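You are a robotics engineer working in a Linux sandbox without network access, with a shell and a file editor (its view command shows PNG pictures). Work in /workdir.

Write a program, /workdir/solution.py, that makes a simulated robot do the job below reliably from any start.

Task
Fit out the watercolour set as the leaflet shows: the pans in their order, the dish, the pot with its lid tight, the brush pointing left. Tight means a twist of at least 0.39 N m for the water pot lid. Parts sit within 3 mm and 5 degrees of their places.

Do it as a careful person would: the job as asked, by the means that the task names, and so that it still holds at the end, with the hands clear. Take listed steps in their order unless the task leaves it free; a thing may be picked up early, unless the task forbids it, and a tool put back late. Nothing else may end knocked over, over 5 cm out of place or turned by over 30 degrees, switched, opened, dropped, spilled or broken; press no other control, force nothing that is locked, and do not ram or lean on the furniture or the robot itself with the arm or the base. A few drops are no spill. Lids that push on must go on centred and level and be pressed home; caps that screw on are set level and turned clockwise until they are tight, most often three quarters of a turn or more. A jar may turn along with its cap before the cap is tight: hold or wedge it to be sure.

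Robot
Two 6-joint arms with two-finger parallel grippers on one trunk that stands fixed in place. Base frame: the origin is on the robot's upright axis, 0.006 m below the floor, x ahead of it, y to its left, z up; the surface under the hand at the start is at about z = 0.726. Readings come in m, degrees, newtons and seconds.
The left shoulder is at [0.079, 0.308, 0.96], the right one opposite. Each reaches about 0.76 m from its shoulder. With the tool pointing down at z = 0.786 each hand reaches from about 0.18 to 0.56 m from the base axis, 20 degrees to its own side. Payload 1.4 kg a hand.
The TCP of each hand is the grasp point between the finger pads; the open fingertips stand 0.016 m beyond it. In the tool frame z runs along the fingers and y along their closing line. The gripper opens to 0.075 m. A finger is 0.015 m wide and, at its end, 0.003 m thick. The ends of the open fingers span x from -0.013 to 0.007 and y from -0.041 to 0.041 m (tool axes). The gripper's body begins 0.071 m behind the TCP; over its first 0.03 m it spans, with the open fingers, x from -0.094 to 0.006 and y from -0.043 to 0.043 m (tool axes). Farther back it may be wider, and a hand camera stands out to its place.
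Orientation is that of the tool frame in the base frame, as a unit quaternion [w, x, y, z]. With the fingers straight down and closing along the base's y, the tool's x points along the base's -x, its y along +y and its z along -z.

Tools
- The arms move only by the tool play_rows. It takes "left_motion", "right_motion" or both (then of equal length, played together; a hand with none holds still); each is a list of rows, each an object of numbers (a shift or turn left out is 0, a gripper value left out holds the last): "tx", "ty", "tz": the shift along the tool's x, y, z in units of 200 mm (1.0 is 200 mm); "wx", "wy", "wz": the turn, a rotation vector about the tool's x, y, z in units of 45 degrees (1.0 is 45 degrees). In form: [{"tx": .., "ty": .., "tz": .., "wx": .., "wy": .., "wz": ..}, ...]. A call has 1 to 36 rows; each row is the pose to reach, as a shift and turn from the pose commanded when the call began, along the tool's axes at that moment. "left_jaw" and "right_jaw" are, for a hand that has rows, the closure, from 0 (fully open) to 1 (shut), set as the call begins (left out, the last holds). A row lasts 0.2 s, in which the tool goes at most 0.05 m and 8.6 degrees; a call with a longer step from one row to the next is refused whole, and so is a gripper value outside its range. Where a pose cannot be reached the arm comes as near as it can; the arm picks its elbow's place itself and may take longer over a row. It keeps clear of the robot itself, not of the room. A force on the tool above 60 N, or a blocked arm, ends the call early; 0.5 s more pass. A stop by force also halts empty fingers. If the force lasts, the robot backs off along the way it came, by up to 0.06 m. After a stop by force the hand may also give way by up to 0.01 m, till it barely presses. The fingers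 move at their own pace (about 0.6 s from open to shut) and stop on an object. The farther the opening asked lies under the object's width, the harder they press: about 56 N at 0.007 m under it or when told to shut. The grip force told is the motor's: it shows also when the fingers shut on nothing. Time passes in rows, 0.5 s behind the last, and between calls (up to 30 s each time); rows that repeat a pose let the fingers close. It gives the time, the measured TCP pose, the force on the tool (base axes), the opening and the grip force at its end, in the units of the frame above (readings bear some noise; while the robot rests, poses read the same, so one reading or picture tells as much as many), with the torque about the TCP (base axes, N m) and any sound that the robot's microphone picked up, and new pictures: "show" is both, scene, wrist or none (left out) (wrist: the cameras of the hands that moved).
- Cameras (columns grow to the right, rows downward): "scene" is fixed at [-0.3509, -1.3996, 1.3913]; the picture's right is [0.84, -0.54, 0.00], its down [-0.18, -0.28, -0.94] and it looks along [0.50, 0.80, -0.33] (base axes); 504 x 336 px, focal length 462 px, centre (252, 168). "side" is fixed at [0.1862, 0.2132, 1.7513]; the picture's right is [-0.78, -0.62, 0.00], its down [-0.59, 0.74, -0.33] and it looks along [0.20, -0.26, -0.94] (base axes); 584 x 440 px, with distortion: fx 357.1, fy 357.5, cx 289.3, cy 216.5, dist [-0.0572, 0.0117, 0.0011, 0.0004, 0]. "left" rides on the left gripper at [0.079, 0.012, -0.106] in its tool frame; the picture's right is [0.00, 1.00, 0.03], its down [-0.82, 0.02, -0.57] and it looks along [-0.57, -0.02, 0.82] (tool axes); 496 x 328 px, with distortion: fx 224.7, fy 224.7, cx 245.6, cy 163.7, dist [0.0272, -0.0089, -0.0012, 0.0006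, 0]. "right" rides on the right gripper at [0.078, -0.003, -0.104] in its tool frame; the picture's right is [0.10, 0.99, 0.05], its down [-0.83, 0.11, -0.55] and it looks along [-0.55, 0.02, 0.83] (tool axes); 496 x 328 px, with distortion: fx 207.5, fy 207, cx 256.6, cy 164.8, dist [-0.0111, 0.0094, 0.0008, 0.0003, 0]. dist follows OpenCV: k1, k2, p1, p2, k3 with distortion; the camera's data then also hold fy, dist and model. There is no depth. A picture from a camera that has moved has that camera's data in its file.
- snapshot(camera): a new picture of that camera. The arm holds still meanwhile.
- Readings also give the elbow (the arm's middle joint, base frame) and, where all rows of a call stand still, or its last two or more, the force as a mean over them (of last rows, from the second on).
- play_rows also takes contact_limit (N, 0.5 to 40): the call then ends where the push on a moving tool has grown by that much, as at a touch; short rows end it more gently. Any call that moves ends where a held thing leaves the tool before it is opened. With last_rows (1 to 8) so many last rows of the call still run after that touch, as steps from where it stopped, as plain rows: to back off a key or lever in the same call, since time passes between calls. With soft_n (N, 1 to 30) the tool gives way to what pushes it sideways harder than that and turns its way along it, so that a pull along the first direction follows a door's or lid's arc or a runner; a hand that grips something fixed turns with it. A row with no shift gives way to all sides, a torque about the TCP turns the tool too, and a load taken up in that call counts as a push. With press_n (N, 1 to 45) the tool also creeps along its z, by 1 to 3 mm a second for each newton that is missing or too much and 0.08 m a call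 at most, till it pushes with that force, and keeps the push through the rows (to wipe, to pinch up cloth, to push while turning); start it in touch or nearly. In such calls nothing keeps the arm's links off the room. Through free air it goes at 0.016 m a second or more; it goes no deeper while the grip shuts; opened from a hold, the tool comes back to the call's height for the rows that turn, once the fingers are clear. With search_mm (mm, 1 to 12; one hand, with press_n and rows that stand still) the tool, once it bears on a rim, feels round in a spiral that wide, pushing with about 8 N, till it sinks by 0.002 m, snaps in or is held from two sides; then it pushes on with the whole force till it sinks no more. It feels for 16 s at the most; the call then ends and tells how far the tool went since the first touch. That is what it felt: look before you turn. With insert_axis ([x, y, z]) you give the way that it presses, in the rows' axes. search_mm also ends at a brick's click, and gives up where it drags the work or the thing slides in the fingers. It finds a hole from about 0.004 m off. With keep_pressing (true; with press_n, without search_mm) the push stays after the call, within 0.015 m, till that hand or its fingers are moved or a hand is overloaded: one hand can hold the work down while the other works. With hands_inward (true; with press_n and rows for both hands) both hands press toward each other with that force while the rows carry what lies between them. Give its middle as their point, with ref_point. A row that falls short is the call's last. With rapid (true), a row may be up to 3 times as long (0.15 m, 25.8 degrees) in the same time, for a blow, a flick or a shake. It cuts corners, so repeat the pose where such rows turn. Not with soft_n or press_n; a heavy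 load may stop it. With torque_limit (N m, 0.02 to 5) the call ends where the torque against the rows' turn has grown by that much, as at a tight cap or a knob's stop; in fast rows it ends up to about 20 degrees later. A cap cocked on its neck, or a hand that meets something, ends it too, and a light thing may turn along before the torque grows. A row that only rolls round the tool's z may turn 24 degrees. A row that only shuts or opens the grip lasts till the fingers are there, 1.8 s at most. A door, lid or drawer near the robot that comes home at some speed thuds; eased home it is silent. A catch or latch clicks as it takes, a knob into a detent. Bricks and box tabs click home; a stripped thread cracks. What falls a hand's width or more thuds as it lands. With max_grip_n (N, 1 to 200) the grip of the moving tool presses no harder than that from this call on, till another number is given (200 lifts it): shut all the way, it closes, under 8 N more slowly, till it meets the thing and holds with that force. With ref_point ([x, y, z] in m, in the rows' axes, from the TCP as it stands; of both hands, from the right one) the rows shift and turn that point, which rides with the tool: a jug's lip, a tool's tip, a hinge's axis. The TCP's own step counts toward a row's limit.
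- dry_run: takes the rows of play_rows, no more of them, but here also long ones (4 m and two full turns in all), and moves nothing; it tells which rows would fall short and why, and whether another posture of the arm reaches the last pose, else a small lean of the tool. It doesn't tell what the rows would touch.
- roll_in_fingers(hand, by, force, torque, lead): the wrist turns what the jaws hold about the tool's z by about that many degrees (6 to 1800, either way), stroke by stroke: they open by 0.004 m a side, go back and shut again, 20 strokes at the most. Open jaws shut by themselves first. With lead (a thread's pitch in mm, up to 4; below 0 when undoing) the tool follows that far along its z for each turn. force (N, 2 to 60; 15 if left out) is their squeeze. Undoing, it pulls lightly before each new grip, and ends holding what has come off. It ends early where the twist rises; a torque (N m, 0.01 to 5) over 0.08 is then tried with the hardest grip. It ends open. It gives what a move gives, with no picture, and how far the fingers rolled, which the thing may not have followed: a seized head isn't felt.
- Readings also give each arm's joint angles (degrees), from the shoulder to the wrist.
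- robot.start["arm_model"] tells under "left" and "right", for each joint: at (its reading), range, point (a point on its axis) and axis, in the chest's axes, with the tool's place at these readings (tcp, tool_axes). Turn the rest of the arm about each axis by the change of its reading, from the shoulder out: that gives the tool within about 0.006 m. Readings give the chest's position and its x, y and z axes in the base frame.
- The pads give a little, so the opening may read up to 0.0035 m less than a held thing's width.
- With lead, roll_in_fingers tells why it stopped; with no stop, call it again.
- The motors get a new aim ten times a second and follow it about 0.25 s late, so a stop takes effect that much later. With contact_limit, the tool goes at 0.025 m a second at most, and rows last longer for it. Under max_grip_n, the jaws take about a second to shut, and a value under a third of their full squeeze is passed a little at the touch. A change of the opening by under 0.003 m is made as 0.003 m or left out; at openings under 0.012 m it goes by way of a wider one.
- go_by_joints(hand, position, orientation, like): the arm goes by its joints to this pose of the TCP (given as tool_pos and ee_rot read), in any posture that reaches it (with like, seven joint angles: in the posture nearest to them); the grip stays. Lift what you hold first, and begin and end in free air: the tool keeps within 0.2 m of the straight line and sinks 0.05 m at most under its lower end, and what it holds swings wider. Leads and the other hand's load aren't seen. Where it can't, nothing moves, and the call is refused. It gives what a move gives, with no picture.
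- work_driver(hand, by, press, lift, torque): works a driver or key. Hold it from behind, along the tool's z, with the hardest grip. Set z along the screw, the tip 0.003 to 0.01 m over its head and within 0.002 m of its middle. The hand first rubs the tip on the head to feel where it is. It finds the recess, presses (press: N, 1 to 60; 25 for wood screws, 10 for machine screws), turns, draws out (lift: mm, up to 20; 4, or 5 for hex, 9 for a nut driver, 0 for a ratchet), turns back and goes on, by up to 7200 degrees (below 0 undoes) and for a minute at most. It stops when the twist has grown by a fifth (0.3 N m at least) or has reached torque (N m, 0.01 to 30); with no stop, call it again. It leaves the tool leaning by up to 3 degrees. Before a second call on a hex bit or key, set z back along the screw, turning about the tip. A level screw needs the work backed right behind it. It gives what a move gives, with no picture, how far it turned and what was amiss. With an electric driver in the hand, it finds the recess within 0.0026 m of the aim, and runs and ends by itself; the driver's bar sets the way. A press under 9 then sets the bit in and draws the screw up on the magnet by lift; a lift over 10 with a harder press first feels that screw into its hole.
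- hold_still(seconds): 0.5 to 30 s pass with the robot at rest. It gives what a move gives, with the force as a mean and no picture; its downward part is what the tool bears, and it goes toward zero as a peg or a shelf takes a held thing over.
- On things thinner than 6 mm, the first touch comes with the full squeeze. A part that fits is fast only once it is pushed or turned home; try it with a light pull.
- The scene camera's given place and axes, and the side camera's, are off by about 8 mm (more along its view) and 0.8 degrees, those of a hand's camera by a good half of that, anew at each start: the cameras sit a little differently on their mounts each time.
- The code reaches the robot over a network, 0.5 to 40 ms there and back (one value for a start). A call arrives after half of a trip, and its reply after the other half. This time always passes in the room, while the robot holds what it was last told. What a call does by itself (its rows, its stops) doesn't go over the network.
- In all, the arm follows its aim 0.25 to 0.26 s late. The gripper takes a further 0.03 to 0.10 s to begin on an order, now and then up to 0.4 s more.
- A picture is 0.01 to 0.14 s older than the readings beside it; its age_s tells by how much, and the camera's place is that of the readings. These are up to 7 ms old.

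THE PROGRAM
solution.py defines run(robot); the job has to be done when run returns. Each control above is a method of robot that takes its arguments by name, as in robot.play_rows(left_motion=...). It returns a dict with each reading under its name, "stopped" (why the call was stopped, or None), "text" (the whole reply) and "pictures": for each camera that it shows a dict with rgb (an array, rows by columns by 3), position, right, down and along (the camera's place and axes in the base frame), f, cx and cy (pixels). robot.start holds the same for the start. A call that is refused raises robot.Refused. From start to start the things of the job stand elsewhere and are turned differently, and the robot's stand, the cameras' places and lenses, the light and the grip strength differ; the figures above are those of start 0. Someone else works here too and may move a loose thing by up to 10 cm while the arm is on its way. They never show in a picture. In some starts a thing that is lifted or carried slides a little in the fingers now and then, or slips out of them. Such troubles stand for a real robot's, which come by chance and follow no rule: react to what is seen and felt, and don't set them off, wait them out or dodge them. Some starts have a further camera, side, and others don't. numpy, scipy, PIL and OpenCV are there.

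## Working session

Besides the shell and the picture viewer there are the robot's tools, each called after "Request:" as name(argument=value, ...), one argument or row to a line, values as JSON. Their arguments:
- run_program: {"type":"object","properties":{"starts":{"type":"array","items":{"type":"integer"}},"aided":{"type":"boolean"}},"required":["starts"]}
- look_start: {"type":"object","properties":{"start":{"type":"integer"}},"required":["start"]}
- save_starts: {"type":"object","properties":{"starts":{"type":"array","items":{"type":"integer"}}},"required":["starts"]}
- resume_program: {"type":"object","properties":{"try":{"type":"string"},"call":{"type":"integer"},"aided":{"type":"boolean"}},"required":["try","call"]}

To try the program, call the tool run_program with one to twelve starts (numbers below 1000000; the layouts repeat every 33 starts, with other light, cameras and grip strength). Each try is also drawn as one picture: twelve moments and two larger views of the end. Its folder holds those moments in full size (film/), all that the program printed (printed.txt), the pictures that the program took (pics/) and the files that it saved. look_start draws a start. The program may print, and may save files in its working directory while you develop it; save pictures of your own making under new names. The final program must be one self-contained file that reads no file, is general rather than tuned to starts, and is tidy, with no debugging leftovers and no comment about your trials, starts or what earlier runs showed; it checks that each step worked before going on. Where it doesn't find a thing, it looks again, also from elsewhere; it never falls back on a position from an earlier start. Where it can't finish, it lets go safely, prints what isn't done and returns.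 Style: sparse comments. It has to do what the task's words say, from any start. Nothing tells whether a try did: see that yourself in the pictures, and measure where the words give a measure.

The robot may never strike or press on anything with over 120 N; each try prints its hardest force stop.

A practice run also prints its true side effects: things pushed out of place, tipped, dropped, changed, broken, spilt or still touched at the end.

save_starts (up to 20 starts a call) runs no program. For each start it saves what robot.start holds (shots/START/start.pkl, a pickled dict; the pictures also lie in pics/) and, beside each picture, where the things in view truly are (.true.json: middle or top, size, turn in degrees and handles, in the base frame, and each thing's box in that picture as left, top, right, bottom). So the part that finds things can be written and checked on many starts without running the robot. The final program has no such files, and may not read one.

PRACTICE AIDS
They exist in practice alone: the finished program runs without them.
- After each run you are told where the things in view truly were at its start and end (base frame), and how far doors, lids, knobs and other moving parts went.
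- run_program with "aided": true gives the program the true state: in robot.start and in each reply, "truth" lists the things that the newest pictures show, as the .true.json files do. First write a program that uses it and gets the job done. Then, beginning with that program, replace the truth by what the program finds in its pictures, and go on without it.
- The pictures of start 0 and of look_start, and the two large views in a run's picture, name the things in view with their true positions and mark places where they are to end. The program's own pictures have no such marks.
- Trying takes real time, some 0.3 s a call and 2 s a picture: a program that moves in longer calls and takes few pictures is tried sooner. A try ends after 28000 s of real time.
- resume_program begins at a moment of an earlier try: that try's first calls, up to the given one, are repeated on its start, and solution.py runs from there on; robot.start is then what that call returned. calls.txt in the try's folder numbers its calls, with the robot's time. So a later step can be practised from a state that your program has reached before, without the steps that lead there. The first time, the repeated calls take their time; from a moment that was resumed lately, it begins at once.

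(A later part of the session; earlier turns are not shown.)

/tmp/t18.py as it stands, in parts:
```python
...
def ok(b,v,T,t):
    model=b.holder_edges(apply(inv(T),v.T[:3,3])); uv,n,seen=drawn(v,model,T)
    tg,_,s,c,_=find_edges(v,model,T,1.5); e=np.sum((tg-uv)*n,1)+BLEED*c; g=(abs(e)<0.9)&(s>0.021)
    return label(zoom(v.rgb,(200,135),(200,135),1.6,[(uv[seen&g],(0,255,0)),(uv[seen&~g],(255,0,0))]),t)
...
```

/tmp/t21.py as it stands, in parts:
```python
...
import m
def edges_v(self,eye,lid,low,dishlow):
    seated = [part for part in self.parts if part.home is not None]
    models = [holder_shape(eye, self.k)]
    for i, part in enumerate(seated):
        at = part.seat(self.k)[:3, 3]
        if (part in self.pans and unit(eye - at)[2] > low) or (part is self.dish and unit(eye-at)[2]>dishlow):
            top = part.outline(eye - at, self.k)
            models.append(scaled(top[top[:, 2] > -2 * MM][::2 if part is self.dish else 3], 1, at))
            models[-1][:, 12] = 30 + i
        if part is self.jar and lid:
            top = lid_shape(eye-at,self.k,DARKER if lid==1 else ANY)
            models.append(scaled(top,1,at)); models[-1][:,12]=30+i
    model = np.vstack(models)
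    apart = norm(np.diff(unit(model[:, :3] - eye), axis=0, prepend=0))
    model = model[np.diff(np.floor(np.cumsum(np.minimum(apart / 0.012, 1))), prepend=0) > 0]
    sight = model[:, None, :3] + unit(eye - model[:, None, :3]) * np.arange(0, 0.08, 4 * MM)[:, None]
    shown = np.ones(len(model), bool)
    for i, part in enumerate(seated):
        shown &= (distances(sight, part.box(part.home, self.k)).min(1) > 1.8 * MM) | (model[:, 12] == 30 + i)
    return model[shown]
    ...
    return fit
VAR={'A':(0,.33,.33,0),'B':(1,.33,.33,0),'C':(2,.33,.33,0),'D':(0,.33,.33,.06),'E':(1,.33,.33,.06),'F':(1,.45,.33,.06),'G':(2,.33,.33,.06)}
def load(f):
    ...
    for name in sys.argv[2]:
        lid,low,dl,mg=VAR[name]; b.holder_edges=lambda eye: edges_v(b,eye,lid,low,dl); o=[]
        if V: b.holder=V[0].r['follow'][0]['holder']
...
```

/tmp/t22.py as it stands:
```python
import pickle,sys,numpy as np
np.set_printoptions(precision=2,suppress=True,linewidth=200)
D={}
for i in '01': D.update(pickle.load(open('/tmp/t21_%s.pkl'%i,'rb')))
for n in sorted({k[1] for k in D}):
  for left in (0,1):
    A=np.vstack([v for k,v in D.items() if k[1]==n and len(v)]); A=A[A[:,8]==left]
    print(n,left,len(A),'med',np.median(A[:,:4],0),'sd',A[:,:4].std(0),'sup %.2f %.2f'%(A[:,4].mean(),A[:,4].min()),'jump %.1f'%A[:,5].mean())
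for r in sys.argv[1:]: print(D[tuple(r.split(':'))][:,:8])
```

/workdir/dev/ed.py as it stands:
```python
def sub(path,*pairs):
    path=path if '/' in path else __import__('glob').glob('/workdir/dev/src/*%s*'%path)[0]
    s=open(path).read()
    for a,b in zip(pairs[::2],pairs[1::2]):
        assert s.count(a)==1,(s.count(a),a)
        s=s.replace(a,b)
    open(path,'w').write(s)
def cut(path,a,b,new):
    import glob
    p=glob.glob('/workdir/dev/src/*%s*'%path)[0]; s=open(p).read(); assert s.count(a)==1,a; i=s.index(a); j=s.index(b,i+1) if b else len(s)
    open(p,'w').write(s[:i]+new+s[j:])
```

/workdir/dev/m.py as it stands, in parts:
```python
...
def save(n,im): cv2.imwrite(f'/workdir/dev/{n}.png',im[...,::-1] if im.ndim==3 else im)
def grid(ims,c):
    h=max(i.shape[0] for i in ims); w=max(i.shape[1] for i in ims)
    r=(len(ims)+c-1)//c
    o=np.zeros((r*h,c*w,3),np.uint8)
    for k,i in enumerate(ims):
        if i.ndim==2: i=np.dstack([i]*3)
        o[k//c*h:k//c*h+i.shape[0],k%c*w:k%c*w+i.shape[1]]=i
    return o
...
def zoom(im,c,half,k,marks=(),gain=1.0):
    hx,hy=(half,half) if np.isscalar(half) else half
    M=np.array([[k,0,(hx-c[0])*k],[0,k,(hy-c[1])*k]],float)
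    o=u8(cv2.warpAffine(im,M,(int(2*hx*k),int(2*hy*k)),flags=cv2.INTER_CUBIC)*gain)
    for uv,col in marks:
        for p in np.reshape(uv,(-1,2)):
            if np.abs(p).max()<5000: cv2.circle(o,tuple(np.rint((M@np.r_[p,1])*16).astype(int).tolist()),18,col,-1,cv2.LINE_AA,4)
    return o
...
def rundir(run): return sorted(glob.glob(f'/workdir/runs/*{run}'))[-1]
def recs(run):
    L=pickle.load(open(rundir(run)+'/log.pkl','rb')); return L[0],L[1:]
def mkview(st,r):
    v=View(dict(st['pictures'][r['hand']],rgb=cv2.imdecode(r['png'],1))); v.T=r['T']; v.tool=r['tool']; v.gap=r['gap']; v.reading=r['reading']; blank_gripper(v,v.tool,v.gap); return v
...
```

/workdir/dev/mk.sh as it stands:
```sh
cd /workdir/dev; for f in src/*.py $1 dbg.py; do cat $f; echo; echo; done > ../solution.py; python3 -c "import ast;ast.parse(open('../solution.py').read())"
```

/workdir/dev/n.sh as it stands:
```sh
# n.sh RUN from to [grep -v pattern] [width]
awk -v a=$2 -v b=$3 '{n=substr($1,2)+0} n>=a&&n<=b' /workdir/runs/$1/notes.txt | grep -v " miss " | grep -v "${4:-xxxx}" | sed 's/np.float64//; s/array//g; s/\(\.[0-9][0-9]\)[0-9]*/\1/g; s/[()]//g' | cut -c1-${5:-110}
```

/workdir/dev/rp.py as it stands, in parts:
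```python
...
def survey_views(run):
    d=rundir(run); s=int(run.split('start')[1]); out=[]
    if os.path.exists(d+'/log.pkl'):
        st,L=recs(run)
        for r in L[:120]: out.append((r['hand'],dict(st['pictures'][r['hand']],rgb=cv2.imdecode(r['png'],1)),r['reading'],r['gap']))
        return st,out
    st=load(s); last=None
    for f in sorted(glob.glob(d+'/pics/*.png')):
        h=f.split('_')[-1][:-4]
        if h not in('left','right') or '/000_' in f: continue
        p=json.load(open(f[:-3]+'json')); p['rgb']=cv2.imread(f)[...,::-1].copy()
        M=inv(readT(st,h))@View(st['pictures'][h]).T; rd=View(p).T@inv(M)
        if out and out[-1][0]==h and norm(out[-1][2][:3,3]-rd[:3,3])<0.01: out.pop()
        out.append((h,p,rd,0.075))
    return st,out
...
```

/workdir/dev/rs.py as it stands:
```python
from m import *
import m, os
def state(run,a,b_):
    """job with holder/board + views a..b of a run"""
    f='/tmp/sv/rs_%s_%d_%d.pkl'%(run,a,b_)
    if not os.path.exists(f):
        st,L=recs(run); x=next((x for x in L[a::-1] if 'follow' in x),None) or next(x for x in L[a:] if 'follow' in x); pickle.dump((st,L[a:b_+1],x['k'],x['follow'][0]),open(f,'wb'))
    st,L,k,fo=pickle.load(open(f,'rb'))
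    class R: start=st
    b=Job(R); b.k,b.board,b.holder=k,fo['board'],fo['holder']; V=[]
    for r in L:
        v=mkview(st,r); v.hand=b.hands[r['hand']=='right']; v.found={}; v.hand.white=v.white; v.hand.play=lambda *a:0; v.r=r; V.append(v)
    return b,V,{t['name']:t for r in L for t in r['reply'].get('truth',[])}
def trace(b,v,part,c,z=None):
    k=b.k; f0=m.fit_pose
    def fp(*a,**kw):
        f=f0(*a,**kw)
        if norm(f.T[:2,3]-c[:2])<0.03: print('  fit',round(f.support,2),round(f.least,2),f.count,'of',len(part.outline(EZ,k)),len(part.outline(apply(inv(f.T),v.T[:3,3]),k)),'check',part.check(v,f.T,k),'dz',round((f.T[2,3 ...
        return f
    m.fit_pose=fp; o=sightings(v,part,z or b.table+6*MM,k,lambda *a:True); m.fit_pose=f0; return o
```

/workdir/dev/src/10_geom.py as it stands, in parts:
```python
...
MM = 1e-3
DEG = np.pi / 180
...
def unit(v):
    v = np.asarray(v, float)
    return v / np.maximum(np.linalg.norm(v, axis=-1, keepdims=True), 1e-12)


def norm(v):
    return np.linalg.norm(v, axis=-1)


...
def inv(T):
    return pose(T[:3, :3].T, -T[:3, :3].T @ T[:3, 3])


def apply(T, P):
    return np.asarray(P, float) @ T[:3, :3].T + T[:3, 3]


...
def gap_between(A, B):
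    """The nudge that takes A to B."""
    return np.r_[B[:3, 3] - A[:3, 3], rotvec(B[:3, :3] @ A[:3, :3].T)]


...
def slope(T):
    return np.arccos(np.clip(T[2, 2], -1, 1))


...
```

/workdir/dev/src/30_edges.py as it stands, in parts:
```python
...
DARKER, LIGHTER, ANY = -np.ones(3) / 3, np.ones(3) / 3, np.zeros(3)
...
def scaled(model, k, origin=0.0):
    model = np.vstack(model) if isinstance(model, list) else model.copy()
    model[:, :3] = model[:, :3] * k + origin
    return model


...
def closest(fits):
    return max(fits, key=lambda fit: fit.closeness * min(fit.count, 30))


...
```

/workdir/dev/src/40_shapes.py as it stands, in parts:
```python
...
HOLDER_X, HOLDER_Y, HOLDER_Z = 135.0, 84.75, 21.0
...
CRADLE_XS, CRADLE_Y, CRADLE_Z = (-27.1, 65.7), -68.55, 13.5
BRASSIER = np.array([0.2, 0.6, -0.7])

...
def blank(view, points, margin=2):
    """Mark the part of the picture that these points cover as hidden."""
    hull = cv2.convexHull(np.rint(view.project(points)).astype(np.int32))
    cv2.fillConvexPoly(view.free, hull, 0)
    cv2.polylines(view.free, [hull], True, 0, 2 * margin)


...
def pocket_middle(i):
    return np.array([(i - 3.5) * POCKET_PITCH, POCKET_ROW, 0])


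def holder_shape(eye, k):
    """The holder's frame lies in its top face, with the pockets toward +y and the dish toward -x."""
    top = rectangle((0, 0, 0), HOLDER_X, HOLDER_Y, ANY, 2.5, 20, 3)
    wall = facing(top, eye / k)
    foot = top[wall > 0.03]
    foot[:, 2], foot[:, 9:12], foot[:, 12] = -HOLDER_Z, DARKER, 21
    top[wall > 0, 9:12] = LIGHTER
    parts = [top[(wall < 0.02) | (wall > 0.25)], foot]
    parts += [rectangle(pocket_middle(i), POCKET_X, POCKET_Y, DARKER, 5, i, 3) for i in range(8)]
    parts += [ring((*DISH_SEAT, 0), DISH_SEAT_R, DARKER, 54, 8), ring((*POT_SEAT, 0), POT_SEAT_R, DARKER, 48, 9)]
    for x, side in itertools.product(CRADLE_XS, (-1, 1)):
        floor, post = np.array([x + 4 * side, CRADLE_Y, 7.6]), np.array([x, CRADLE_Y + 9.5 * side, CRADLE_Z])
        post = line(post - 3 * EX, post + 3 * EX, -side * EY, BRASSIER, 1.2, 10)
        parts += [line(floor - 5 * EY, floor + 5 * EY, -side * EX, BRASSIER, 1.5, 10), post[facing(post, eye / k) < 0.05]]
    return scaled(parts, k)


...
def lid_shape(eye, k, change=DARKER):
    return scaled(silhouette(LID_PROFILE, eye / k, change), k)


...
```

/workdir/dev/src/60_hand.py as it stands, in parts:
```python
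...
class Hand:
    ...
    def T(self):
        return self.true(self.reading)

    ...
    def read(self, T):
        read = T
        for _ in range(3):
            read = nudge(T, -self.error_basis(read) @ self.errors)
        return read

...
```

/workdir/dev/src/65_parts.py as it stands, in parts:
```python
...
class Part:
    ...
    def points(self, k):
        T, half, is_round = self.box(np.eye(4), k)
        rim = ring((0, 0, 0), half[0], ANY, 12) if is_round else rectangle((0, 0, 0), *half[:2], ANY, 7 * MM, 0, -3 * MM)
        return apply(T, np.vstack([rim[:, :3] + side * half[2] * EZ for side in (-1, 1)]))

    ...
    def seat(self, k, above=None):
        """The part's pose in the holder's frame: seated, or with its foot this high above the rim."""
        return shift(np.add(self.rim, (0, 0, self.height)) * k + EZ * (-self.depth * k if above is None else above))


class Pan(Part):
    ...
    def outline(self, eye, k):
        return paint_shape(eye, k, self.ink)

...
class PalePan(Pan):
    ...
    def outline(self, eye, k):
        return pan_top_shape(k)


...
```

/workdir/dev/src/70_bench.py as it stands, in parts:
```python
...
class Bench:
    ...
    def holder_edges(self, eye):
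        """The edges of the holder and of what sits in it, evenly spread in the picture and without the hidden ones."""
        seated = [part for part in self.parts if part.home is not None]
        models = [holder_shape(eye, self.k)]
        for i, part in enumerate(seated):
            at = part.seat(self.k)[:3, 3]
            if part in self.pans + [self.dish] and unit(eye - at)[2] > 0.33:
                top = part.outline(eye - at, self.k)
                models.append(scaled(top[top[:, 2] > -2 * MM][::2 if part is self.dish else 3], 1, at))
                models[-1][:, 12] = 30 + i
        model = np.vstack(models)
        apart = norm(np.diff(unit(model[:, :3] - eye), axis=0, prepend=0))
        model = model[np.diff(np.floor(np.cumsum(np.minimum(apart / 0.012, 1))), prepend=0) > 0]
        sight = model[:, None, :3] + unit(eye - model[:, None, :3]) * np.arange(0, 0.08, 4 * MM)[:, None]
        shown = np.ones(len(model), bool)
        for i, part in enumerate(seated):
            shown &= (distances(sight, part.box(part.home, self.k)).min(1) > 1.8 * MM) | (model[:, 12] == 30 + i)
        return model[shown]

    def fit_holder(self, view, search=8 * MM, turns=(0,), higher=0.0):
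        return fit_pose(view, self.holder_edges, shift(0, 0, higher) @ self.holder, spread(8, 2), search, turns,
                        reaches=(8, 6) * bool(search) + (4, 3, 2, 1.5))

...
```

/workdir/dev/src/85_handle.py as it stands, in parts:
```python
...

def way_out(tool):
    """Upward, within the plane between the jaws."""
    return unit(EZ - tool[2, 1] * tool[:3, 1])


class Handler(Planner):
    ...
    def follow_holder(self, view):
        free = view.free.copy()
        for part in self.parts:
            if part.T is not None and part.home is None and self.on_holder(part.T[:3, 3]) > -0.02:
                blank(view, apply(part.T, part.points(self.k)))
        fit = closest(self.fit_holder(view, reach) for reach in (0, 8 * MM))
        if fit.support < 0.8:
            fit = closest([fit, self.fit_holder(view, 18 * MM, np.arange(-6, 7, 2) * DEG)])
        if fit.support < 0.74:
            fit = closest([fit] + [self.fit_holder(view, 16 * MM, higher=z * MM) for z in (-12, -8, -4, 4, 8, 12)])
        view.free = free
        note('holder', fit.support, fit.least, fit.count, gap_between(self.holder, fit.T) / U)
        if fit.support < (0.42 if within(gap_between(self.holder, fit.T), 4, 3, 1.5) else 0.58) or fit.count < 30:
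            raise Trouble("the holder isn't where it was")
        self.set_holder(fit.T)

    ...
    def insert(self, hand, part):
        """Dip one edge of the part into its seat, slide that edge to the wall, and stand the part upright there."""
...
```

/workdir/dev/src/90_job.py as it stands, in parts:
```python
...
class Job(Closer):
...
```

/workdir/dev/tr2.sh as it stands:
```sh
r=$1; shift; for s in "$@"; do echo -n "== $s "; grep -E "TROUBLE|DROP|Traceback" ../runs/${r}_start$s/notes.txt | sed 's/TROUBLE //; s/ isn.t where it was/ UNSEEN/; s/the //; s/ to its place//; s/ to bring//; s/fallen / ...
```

```bash
cd /workdir/dev; python3 /tmp/t22.py 029_start35:A 029_start35:E 029_start35:F
```

```text
A 0 179 med [ 1.35 -0.19 -0.42 -0.01] sd [4.06 1.25 2.44 0.9 ] sup 0.77 0.45 jump 1.7
A 1 44 med [ 1.   -0.85  1.26  0.24] sd [2.07 3.88 3.64 0.89] sup 0.75 0.51 jump 2.6
B 0 179 med [ 1.18 -0.15  0.27  0.  ] sd [1.27 1.22 2.41 0.91] sup 0.73 0.46 jump 1.5
B 1 44 med [ 1.02 -0.68  1.12  0.23] sd [1.41 2.91 4.12 0.92] sup 0.71 0.54 jump 3.2
C 0 179 med [ 1.15 -0.18  0.34 -0.  ] sd [1.09 1.22 2.38 0.9 ] sup 0.76 0.53 jump 1.4
C 1 44 med [ 0.69 -0.84  1.13  0.28] sd [1.28 2.53 3.42 0.92] sup 0.73 0.56 jump 2.6
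D 0 179 med [ 1.36 -0.15 -0.29 -0.02] sd [1.75 1.2  2.39 0.87] sup 0.77 0.48 jump 1.4
D 1 44 med [ 0.99 -1.01  1.65  0.3 ] sd [2.67 3.86 3.42 0.86] sup 0.74 0.52 jump 2.0
E 0 179 med [ 1.21 -0.11  0.25 -0.  ] sd [1.15 1.21 2.43 0.91] sup 0.72 0.49 jump 1.4
E 1 44 med [ 0.77 -0.7   0.65  0.28] sd [1.39 3.48 4.61 0.91] sup 0.71 0.50 jump 2.7
F 0 179 med [ 1.22 -0.16  0.28 -0.01] sd [1.2  1.25 2.42 0.92] sup 0.75 0.51 jump 1.4
F 1 44 med [ 1.05 -0.54 -0.34  0.3 ] sd [1.46 2.97 4.55 0.92] sup 0.72 0.53 jump 3.1
G 0 179 med [ 1.11 -0.13  0.34 -0.01] sd [1.1  1.21 2.2  0.9 ] sup 0.76 0.52 jump 1.4
G 1 44 med [ 0.71 -0.78  0.76  0.28] sd [1.32 3.37 4.45 0.94] sup 0.73 0.52 jump 2.3
[[ -1.31   0.13  -0.09   0.78   0.81   1.35   0.22 248.  ]
 [ -2.19   0.48  -0.12  -0.19   0.71   0.6    0.27 249.  ]
 [ -6.15   0.17   1.32   0.48   0.65   5.29   0.42 250.  ]
 [ -1.27   0.17   1.08   0.62   0.76   6.65   0.36 251.  ]
 [ -6.83   0.1    1.13   0.08   0.69   6.79   0.35 252.  ]
 [ -7.38   0.32   1.71  -0.15   0.66   2.05   0.27 253.  ]
 [ -5.83   0.32   1.69   0.31   0.63   0.57   0.15 254.  ]
 [ -0.34   1.07   1.24  -0.03   0.75   7.21   0.53 255.  ]
 [ -3.25   2.06   0.23  -0.72   0.58   1.8    0.43 260.  ]
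 [ -2.43   1.73  -0.39  -0.23   0.56   3.12   2.59 261.  ]
 [ -7.83   0.47   2.48   0.23   0.56   2.31   2.63 265.  ]
 [ -6.5    0.31   2.82   0.27   0.51   1.53   0.46 266.  ]
 [ -1.22  -8.5    1.95   1.18   0.6    8.34   1.89 278.  ]
 [  0.53  -8.72   3.21   2.01   0.62   0.7    2.09 279.  ]
 [  0.22  -7.28   2.13   2.12   0.71   1.35   0.75 280.  ]
 [  0.33  -8.64   3.17   1.74   0.62   1.5    0.95 281.  ]
 [  1.09   1.3    8.44   1.29   0.65  11.25   3.48 282.  ]
 [  2.01 -10.31  -3.38   0.36   0.57  10.2    5.3  283.  ]
 [ -0.21  -8.22   7.29   1.01   0.62   5.55   3.7  284.  ]
 [ -1.43  -6.08   8.19   2.24   0.64   2.43   0.67 285.  ]
 [ -0.64  -5.8    2.81   1.57   0.71   3.92   1.42 286.  ]
 [ -1.32  -6.46   2.63   1.78   0.69   3.19   0.9  287.  ]
 [  0.98  -5.24   6.27   2.23   0.74   1.56   1.45 288.  ]
 [  1.01  -4.99   5.98   2.31   0.65   0.8    0.15 289.  ]
 [ -0.29  -7.58   1.09   0.25   0.71   3.45   1.1  290.  ]
 [  0.03  -8.3    2.89   0.97   0.68   3.88   0.67 291.  ]
 [ -0.49  -5.94   2.39  -0.66   0.67   2.2    2.11 292.  ]
 [ -0.17  -8.34   8.86   0.13   0.61   4.91   2.95 293.  ]
 [  0.72  -8.34   5.15   0.84   0.69   3.79   1.54 294.  ]
 [  1.24  -7.3    5.21   1.05   0.69   2.06   0.77 295.  ]
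 [ -0.39  -7.57   2.83   1.67   0.73   3.67   3.   296.  ]
 [ -1.37  -8.72  -1.16   1.85   0.61   2.47   1.05 307.  ]
 [ -1.66  -7.7    7.9    1.51   0.56   3.41   3.69 308.  ]]
[[ -1.74   0.54   0.17   0.7    0.76   1.7    0.13 248.  ]
 [ -1.14   0.51   0.84   0.05   0.64   0.99   0.22 249.  ]
 [  0.63   0.87   1.26   0.68   0.6    1.02   0.21 250.  ]
 [ -1.85   0.82   0.99   0.58   0.7    1.43   0.37 251.  ]
 [ -0.3    0.81   0.8    0.2    0.61   1.25   0.29 252.  ]
 [ -0.73   0.86   1.24  -0.03   0.59   1.9    0.24 253.  ]
 [ -0.17   1.17   0.69   0.25   0.63   0.42   0.2  254.  ]
 [  0.18   1.34   0.97   0.22   0.68   1.94   0.42 255.  ]
 [ -2.59   1.91   0.54  -0.49   0.57   1.86   0.36 260.  ]
 [ -1.54   1.86   0.85   0.11   0.54   1.75   0.11 261.  ]
 [ -1.85   1.56   0.81   0.41   0.61   3.15   0.14 265.  ]
 [ -1.82   2.1    0.76  -0.07   0.5    1.43   0.26 266.  ]
 [ -2.26   0.51  -4.18   1.27   0.58   4.16   1.74 278.  ]
 [ -0.67   0.75  -4.32   1.98   0.53   1.33   0.98 279.  ]
 [  0.19  -6.22   7.37   2.05   0.65  14.18   5.1  280.  ]
 [  1.06  -7.     7.54   1.82   0.62   0.43   0.58 281.  ]
 [  1.12  -8.57   9.89   1.31   0.59   2.71   0.85 282.  ]
 [  2.02 -10.23   8.95   0.28   0.53   1.05   0.78 283.  ]
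 [  0.76  -6.88   9.     1.06   0.58   2.04   0.67 284.  ]
 [ -1.22  -6.32   6.87   2.27   0.6    2.93   2.38 285.  ]
 [ -0.33  -5.48   5.79   1.67   0.65   2.66   0.26 286.  ]
 [ -1.31  -5.38   5.82   1.75   0.65   2.55   0.23 287.  ]
 [  0.36  -5.02   6.53   2.2    0.68   0.44   0.51 288.  ]
 [  1.72  -4.9    6.93   2.5    0.62   0.91   0.35 289.  ]
 [  0.67  -6.99   8.02   0.29   0.62   1.42   1.74 290.  ]
 [  0.74  -7.54   9.11   0.97   0.62   3.24   0.29 291.  ]
 [ -0.59  -3.82   6.85  -0.67   0.65   4.8    2.4  292.  ]
 [ -1.12  -0.2   -3.01   0.18   0.54  12.2    2.6  293.  ]
 [  0.78  -7.58   8.33   0.8    0.64  15.62   4.81 294.  ]
 [  1.4   -6.7    7.85   1.05   0.65   2.06   0.85 295.  ]
 [ -0.67  -6.1    7.14   1.69   0.66   3.43   2.75 296.  ]
 [ -2.33  -6.78   6.26   1.7    0.58   3.55   0.1  307.  ]
 [ -1.57  -7.74   6.54   1.53   0.53   1.16   0.26 308.  ]]
[[ -1.74   0.56   0.22   0.7    0.78   1.71   0.16 248.  ]
 [ -1.19   0.54   0.8    0.02   0.69   0.94   0.17 249.  ]
 [  0.51   0.89   1.25   0.66   0.67   0.95   0.28 250.  ]
 [ -1.89   0.85   0.98   0.57   0.73   1.4    0.42 251.  ]
 [ -0.3    0.81   0.8    0.19   0.66   1.29   0.27 252.  ]
 [ -1.26   1.05   0.73  -0.15   0.69   2.32   0.36 253.  ]
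 [ -0.35   1.25   0.62   0.18   0.7    0.22   0.05 254.  ]
 [  0.16   1.34   0.95   0.22   0.71   2.     0.46 255.  ]
 [ -2.61   1.91   0.53  -0.49   0.62   1.85   0.36 260.  ]
 [ -1.43   1.81   0.94   0.16   0.63   1.82   0.1  261.  ]
 [ -1.54   1.5    1.2    0.52   0.66   3.06   0.11 265.  ]
 [ -1.69   2.05   0.86  -0.02   0.59   1.29   0.26 266.  ]
 [ -2.39   0.63  -4.52   1.25   0.59   4.5    1.89 278.  ]
 [ -0.67   0.77  -4.4    1.98   0.6    1.18   0.89 279.  ]
 [  0.44  -6.23   7.85   2.07   0.64  14.7    5.59 280.  ]
 [  1.4   -7.01   8.02   1.87   0.62   0.5    0.68 281.  ]
 [  1.34  -8.47  10.27   1.36   0.6    2.93   1.15 282.  ]
 [  1.44  -1.21  -2.06   0.26   0.63  11.6    4.42 283.  ]
 [ -0.64   0.04  -4.05   1.06   0.58   3.29   2.06 284.  ]
 [ -2.2    0.45  -4.59   2.3    0.6    2.11   0.68 285.  ]
 [ -1.05  -0.27  -2.55   1.62   0.62   2.81   0.73 286.  ]
 [ -1.52  -5.38   5.81   1.71   0.67  10.54   2.5  287.  ]
 [  1.64  -5.17   7.29   2.43   0.69   1.61   0.86 288.  ]
 [  1.7   -4.88   6.92   2.49   0.62   0.84   0.16 289.  ]
 [  1.01  -7.02   8.57   0.34   0.63   2.05   2.17 290.  ]
 [  1.09  -7.47   9.73   1.     0.67   3.18   0.31 291.  ]
 [ -0.54  -3.88   6.85  -0.67   0.66   5.36   2.95 292.  ]
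 [ -1.17  -0.13  -3.24   0.17   0.57  12.46   2.73 293.  ]
 [ -0.5   -0.63  -4.09   0.8    0.54   4.14   0.57 294.  ]
 [  0.    -0.46  -3.86   0.96   0.58   1.7    0.9  295.  ]
 [ -0.67  -6.16   7.02   1.7    0.66   9.59   2.26 296.  ]
 [ -2.33  -6.78   6.24   1.7    0.58   3.57   0.1  307.  ]
 [ -1.55  -7.75   6.65   1.54   0.53   1.12   0.24 308.  ]]
```

```bash
cd /workdir/dev; python3 - <<'E'
import pickle,numpy as np
np.set_printoptions(precision=1,suppress=True,linewidth=200)
D={}
for i in '01': D.update(pickle.load(open('/tmp/t21_%s.pkl'%i,'rb')))
for (r,n),A in sorted(D.items()):
    if n=='G' and len(A) and (np.abs(A[:,:4]-[1,0,0,0])>[2.5,3,5,2]).any(): print(r,int(A[-1,8]),len(A),np.median(A[:,:4],0),np.abs(A[:,:4]-[1,0,0,0]).max(0),'%.2f'%A[:,4].mean())
E
cat > /tmp/t23.py <<'E'
import sys; sys.path.insert(0,'/tmp')
from t21 import *
from t18 import ok
b,V=load('/tmp/sv/brush_029_start35.pkl'); b.holder_edges=lambda eye: edges_v(b,eye,2,.33,.33); o=[]
V={v.i:v for v in V}
b.holder=V[278].r['follow'][0]['holder']
for i in (278,280):
    v=V[i]; f=b.fit_holder(v,8*MM); b.holder=f.T; g=closest([b.fit_holder(v, 16 * MM, higher=z * MM) for z in (-12, -8, -4, 4, 8, 12)])
    o+=[zoom(v.rgb,(200,135),(200,135),1.6,[]),ok(b,v,f.T,'%d %.2f %.2f'%(i,f.support,f.closeness)),ok(b,v,g.T,'%.2f %.2f'%(g.support,g.closeness))]; print(slope(f.T)/DEG,slope(g.T)/DEG,gap_between(f.T,g.T)/U,[(t['centre'],t['tilt']) for t in v.r['reply'].get('truth',[]) if 'holder' in t['name']],f.T[:3,3],g.T[:3,3])
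save('a',grid(o,3))
E
python3 /tmp/t23.py
```

```text
026_start14 0 9 [ 0.9  2.5  6.7 -0.3] [0.3 4.2 7.6 0.8] 0.76
026_start16 0 7 [ 1.6 -0.1 -0.9  0.1] [2.6 2.6 1.7 0.7] 0.82
028_start1 0 5 [1.9 1.2 4.1 0.2] [1.1 2.7 5.1 0.5] 0.79
028_start16 0 5 [ 2.7 -0.4 -1.3  0.4] [2.3 3.1 3.6 1. ] 0.85
029_start35 1 33 [ 0.1 -3.8  5.6  0.9] [ 3.7 10.2  9.8  2.5] 0.64
029_start8 0 6 [ 0.4 -0.  -5.3 -2.8] [4.5 1.9 5.8 6.5] 0.85
4.615570192207177 4.758871317512987 [ 0.008  0.087  0.402  0.119 -0.135  0.014] [([0.444, -0.15, 0.754], 4)] [ 0.43  -0.144  0.762] [ 0.43  -0.144  0.762]
4.877319995353113 2.309508324898561 [-1.53  -7.896 -9.734 -1.949  4.394 -0.171] [([0.444, -0.15, 0.754], 3)] [ 0.429 -0.144  0.761] [ 0.428 -0.152  0.752]
```

View /workdir/dev/a.png

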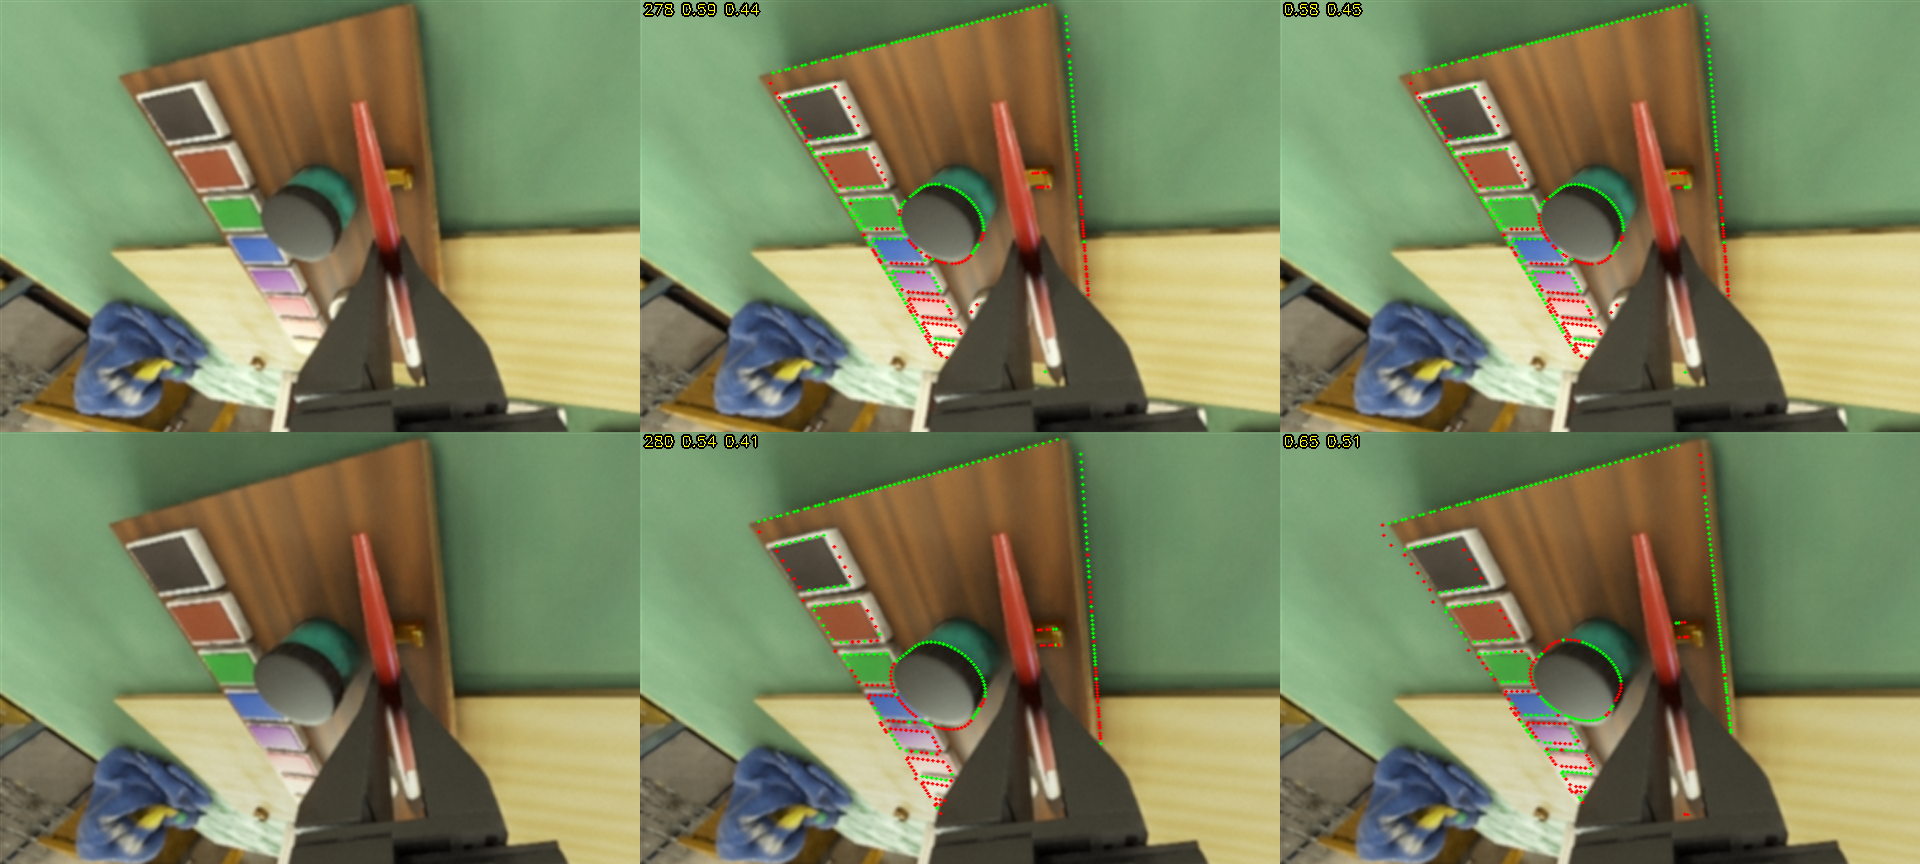

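```bash
cd /workdir/dev; sed -n 1,58p src/30_edges.py | grep -n "DARKER\|BLEED\|def \|TEALER" | cut -c1-200; sed -n 60,66p src/40_shapes.py; python3 - <<'E'
s=open('/tmp/t21.py').read()
s=s.replace("def edges_v(self,eye,lid,low,dishlow):","def edges_v(self,eye,lid,low,dishlow,foot=None):").replace("    for i, part in enumerate(seated):\n        at","    if foot is not None: models[0][models[0][:,12]==21,9:12]=foot\n    for i, part in enumerate(seated):\n        at",1)
s=s.replace("'G':(2,.33,.33,.06)}","'G':(2,.33,.33,.06),'H':(2,.33,.33,.06,(.55,-1,0)),'I':(2,.42,.33,.06,(.8,-1.2,-.1))}").replace("lid,low,dl,mg=VAR[name]; b.holder_edges=lambda eye: edges_v(b,eye,lid,low,dl)","lid,low,dl,mg,*ft=VAR[name]; b.holder_edges=lambda eye: edges_v(b,eye,lid,low,dl,*ft)")
s=s.replace("  out={}\n","  out=pickle.load(open('/tmp/t21_%s.pkl'%sys.argv[1],'rb'))\n")
open('/tmp/t21.py','w').write(s)
E
export OMP_NUM_THREADS=1 OPENBLAS_NUM_THREADS=1; python3 /tmp/t21.py 0 HI 2>&1 | tail -5 & python3 /tmp/t21.py 1 HI 2>&1 | tail -5; wait; python3 /tmp/t22.py | tail -6
```

```text
5:DARKER, LIGHTER, ANY = -np.ones(3) / 3, np.ones(3) / 3, np.zeros(3)
6:BLEED = 0.5  # Blur moves an edge toward its darker side, by about this many pixels at full contrast.
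9:def edges(points, tangent, inward, change, label=0):
15:def line(a, b, inward, change, step, label=0, trim=0.0):
22:def ring(centre, radius, change, n=36, label=0):
28:def rectangle(centre, hx, hy, change, step, label=0, trim=0.0):
34:def facing(model, eye):
39:def scaled(model, k, origin=0.0):
45:def glossy(model, blur=1.0):
50:def drawn(view, model, T):
        floor, post = np.array([x + 4 * side, CRADLE_Y, 7.6]), np.array([x, CRADLE_Y + 9.5 * side, CRADLE_Z])
        post = line(post - 3 * EX, post + 3 * EX, -side * EY, BRASSIER, 1.2, 10)
        parts += [line(floor - 5 * EY, floor + 5 * EY, -side * EX, BRASSIER, 1.5, 10), post[facing(post, eye / k) < 0.05]]
    return scaled(parts, k)


WHITER, TEALER = np.array([0.25, 0.2, 0.55]), np.array([-1.0, 0.3, 0.6])
G 0 179 med [ 1.11 -0.13  0.34 -0.01] sd [1.1  1.21 2.2  0.9 ] sup 0.76 0.52 jump 1.4
G 1 44 med [ 0.71 -0.78  0.76  0.28] sd [1.32 3.37 4.45 0.94] sup 0.73 0.52 jump 2.3
H 0 179 med [ 1.13 -0.13  0.34 -0.02] sd [1.09 1.21 2.21 0.9 ] sup 0.76 0.49 jump 1.4
H 1 44 med [ 0.88 -0.84  0.79  0.23] sd [1.1  2.52 3.74 0.92] sup 0.75 0.58 jump 2.1
I 0 179 med [ 1.17 -0.19  0.36 -0.02] sd [2.08 1.26 2.65 0.91] sup 0.78 0.52 jump 1.5
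I 1 44 med [ 0.42 -0.84  0.61  0.29] sd [1.1  1.19 1.75 0.89] sup 0.77 0.63 jump 1.7
```

```bash
cd /workdir/dev; cat > /tmp/t24.py <<'E'
import pickle,sys,numpy as np
np.set_printoptions(precision=1,suppress=True,linewidth=200)
D={}
for i in '01': D.update(pickle.load(open('/tmp/t21_%s.pkl'%i,'rb')))
for (r,n),A in sorted(D.items()):
    if n in sys.argv[1] and len(A) and (np.abs(A[:,:4]-[1,0,0,0])>[3,3.5,6,2]).any(): print(n,r,int(A[-1,8]),len(A),np.median(A[:,:4],0),np.abs(A[:,:4]-[1,0,0,0]).max(0),'%.2f'%A[:,4].mean())
E
python3 /tmp/t24.py HI
```

```text
I 026_start10 0 6 [ 0.4  0.2 -0.2  0.2] [20.6  3.  14.2  0.7] 0.72
H 026_start14 0 9 [ 0.9  2.5  6.7 -0.3] [0.3 4.2 7.6 0.8] 0.76
I 026_start14 0 9 [ 1.   2.5  6.6 -0.3] [0.3 4.2 7.5 0.8] 0.80
I 028_start8 0 4 [ 3.5 -0.8  0.7  0.9] [3.1 1.  1.3 1.5] 0.68
H 029_start35 1 33 [ 0.4 -2.   2.1  0.9] [3.3 7.3 9.3 2.4] 0.66
I 029_start35 1 33 [-0.2 -1.3  1.3  0.8] [3.3 3.2 2.3 2.3] 0.72
H 029_start8 0 6 [ 0.4 -0.  -5.3 -2.8] [4.6 1.9 5.8 6.5] 0.86
I 029_start8 0 6 [ 0.4 -0.  -5.3 -2.8] [4.7 1.9 5.8 6.6] 0.86
```

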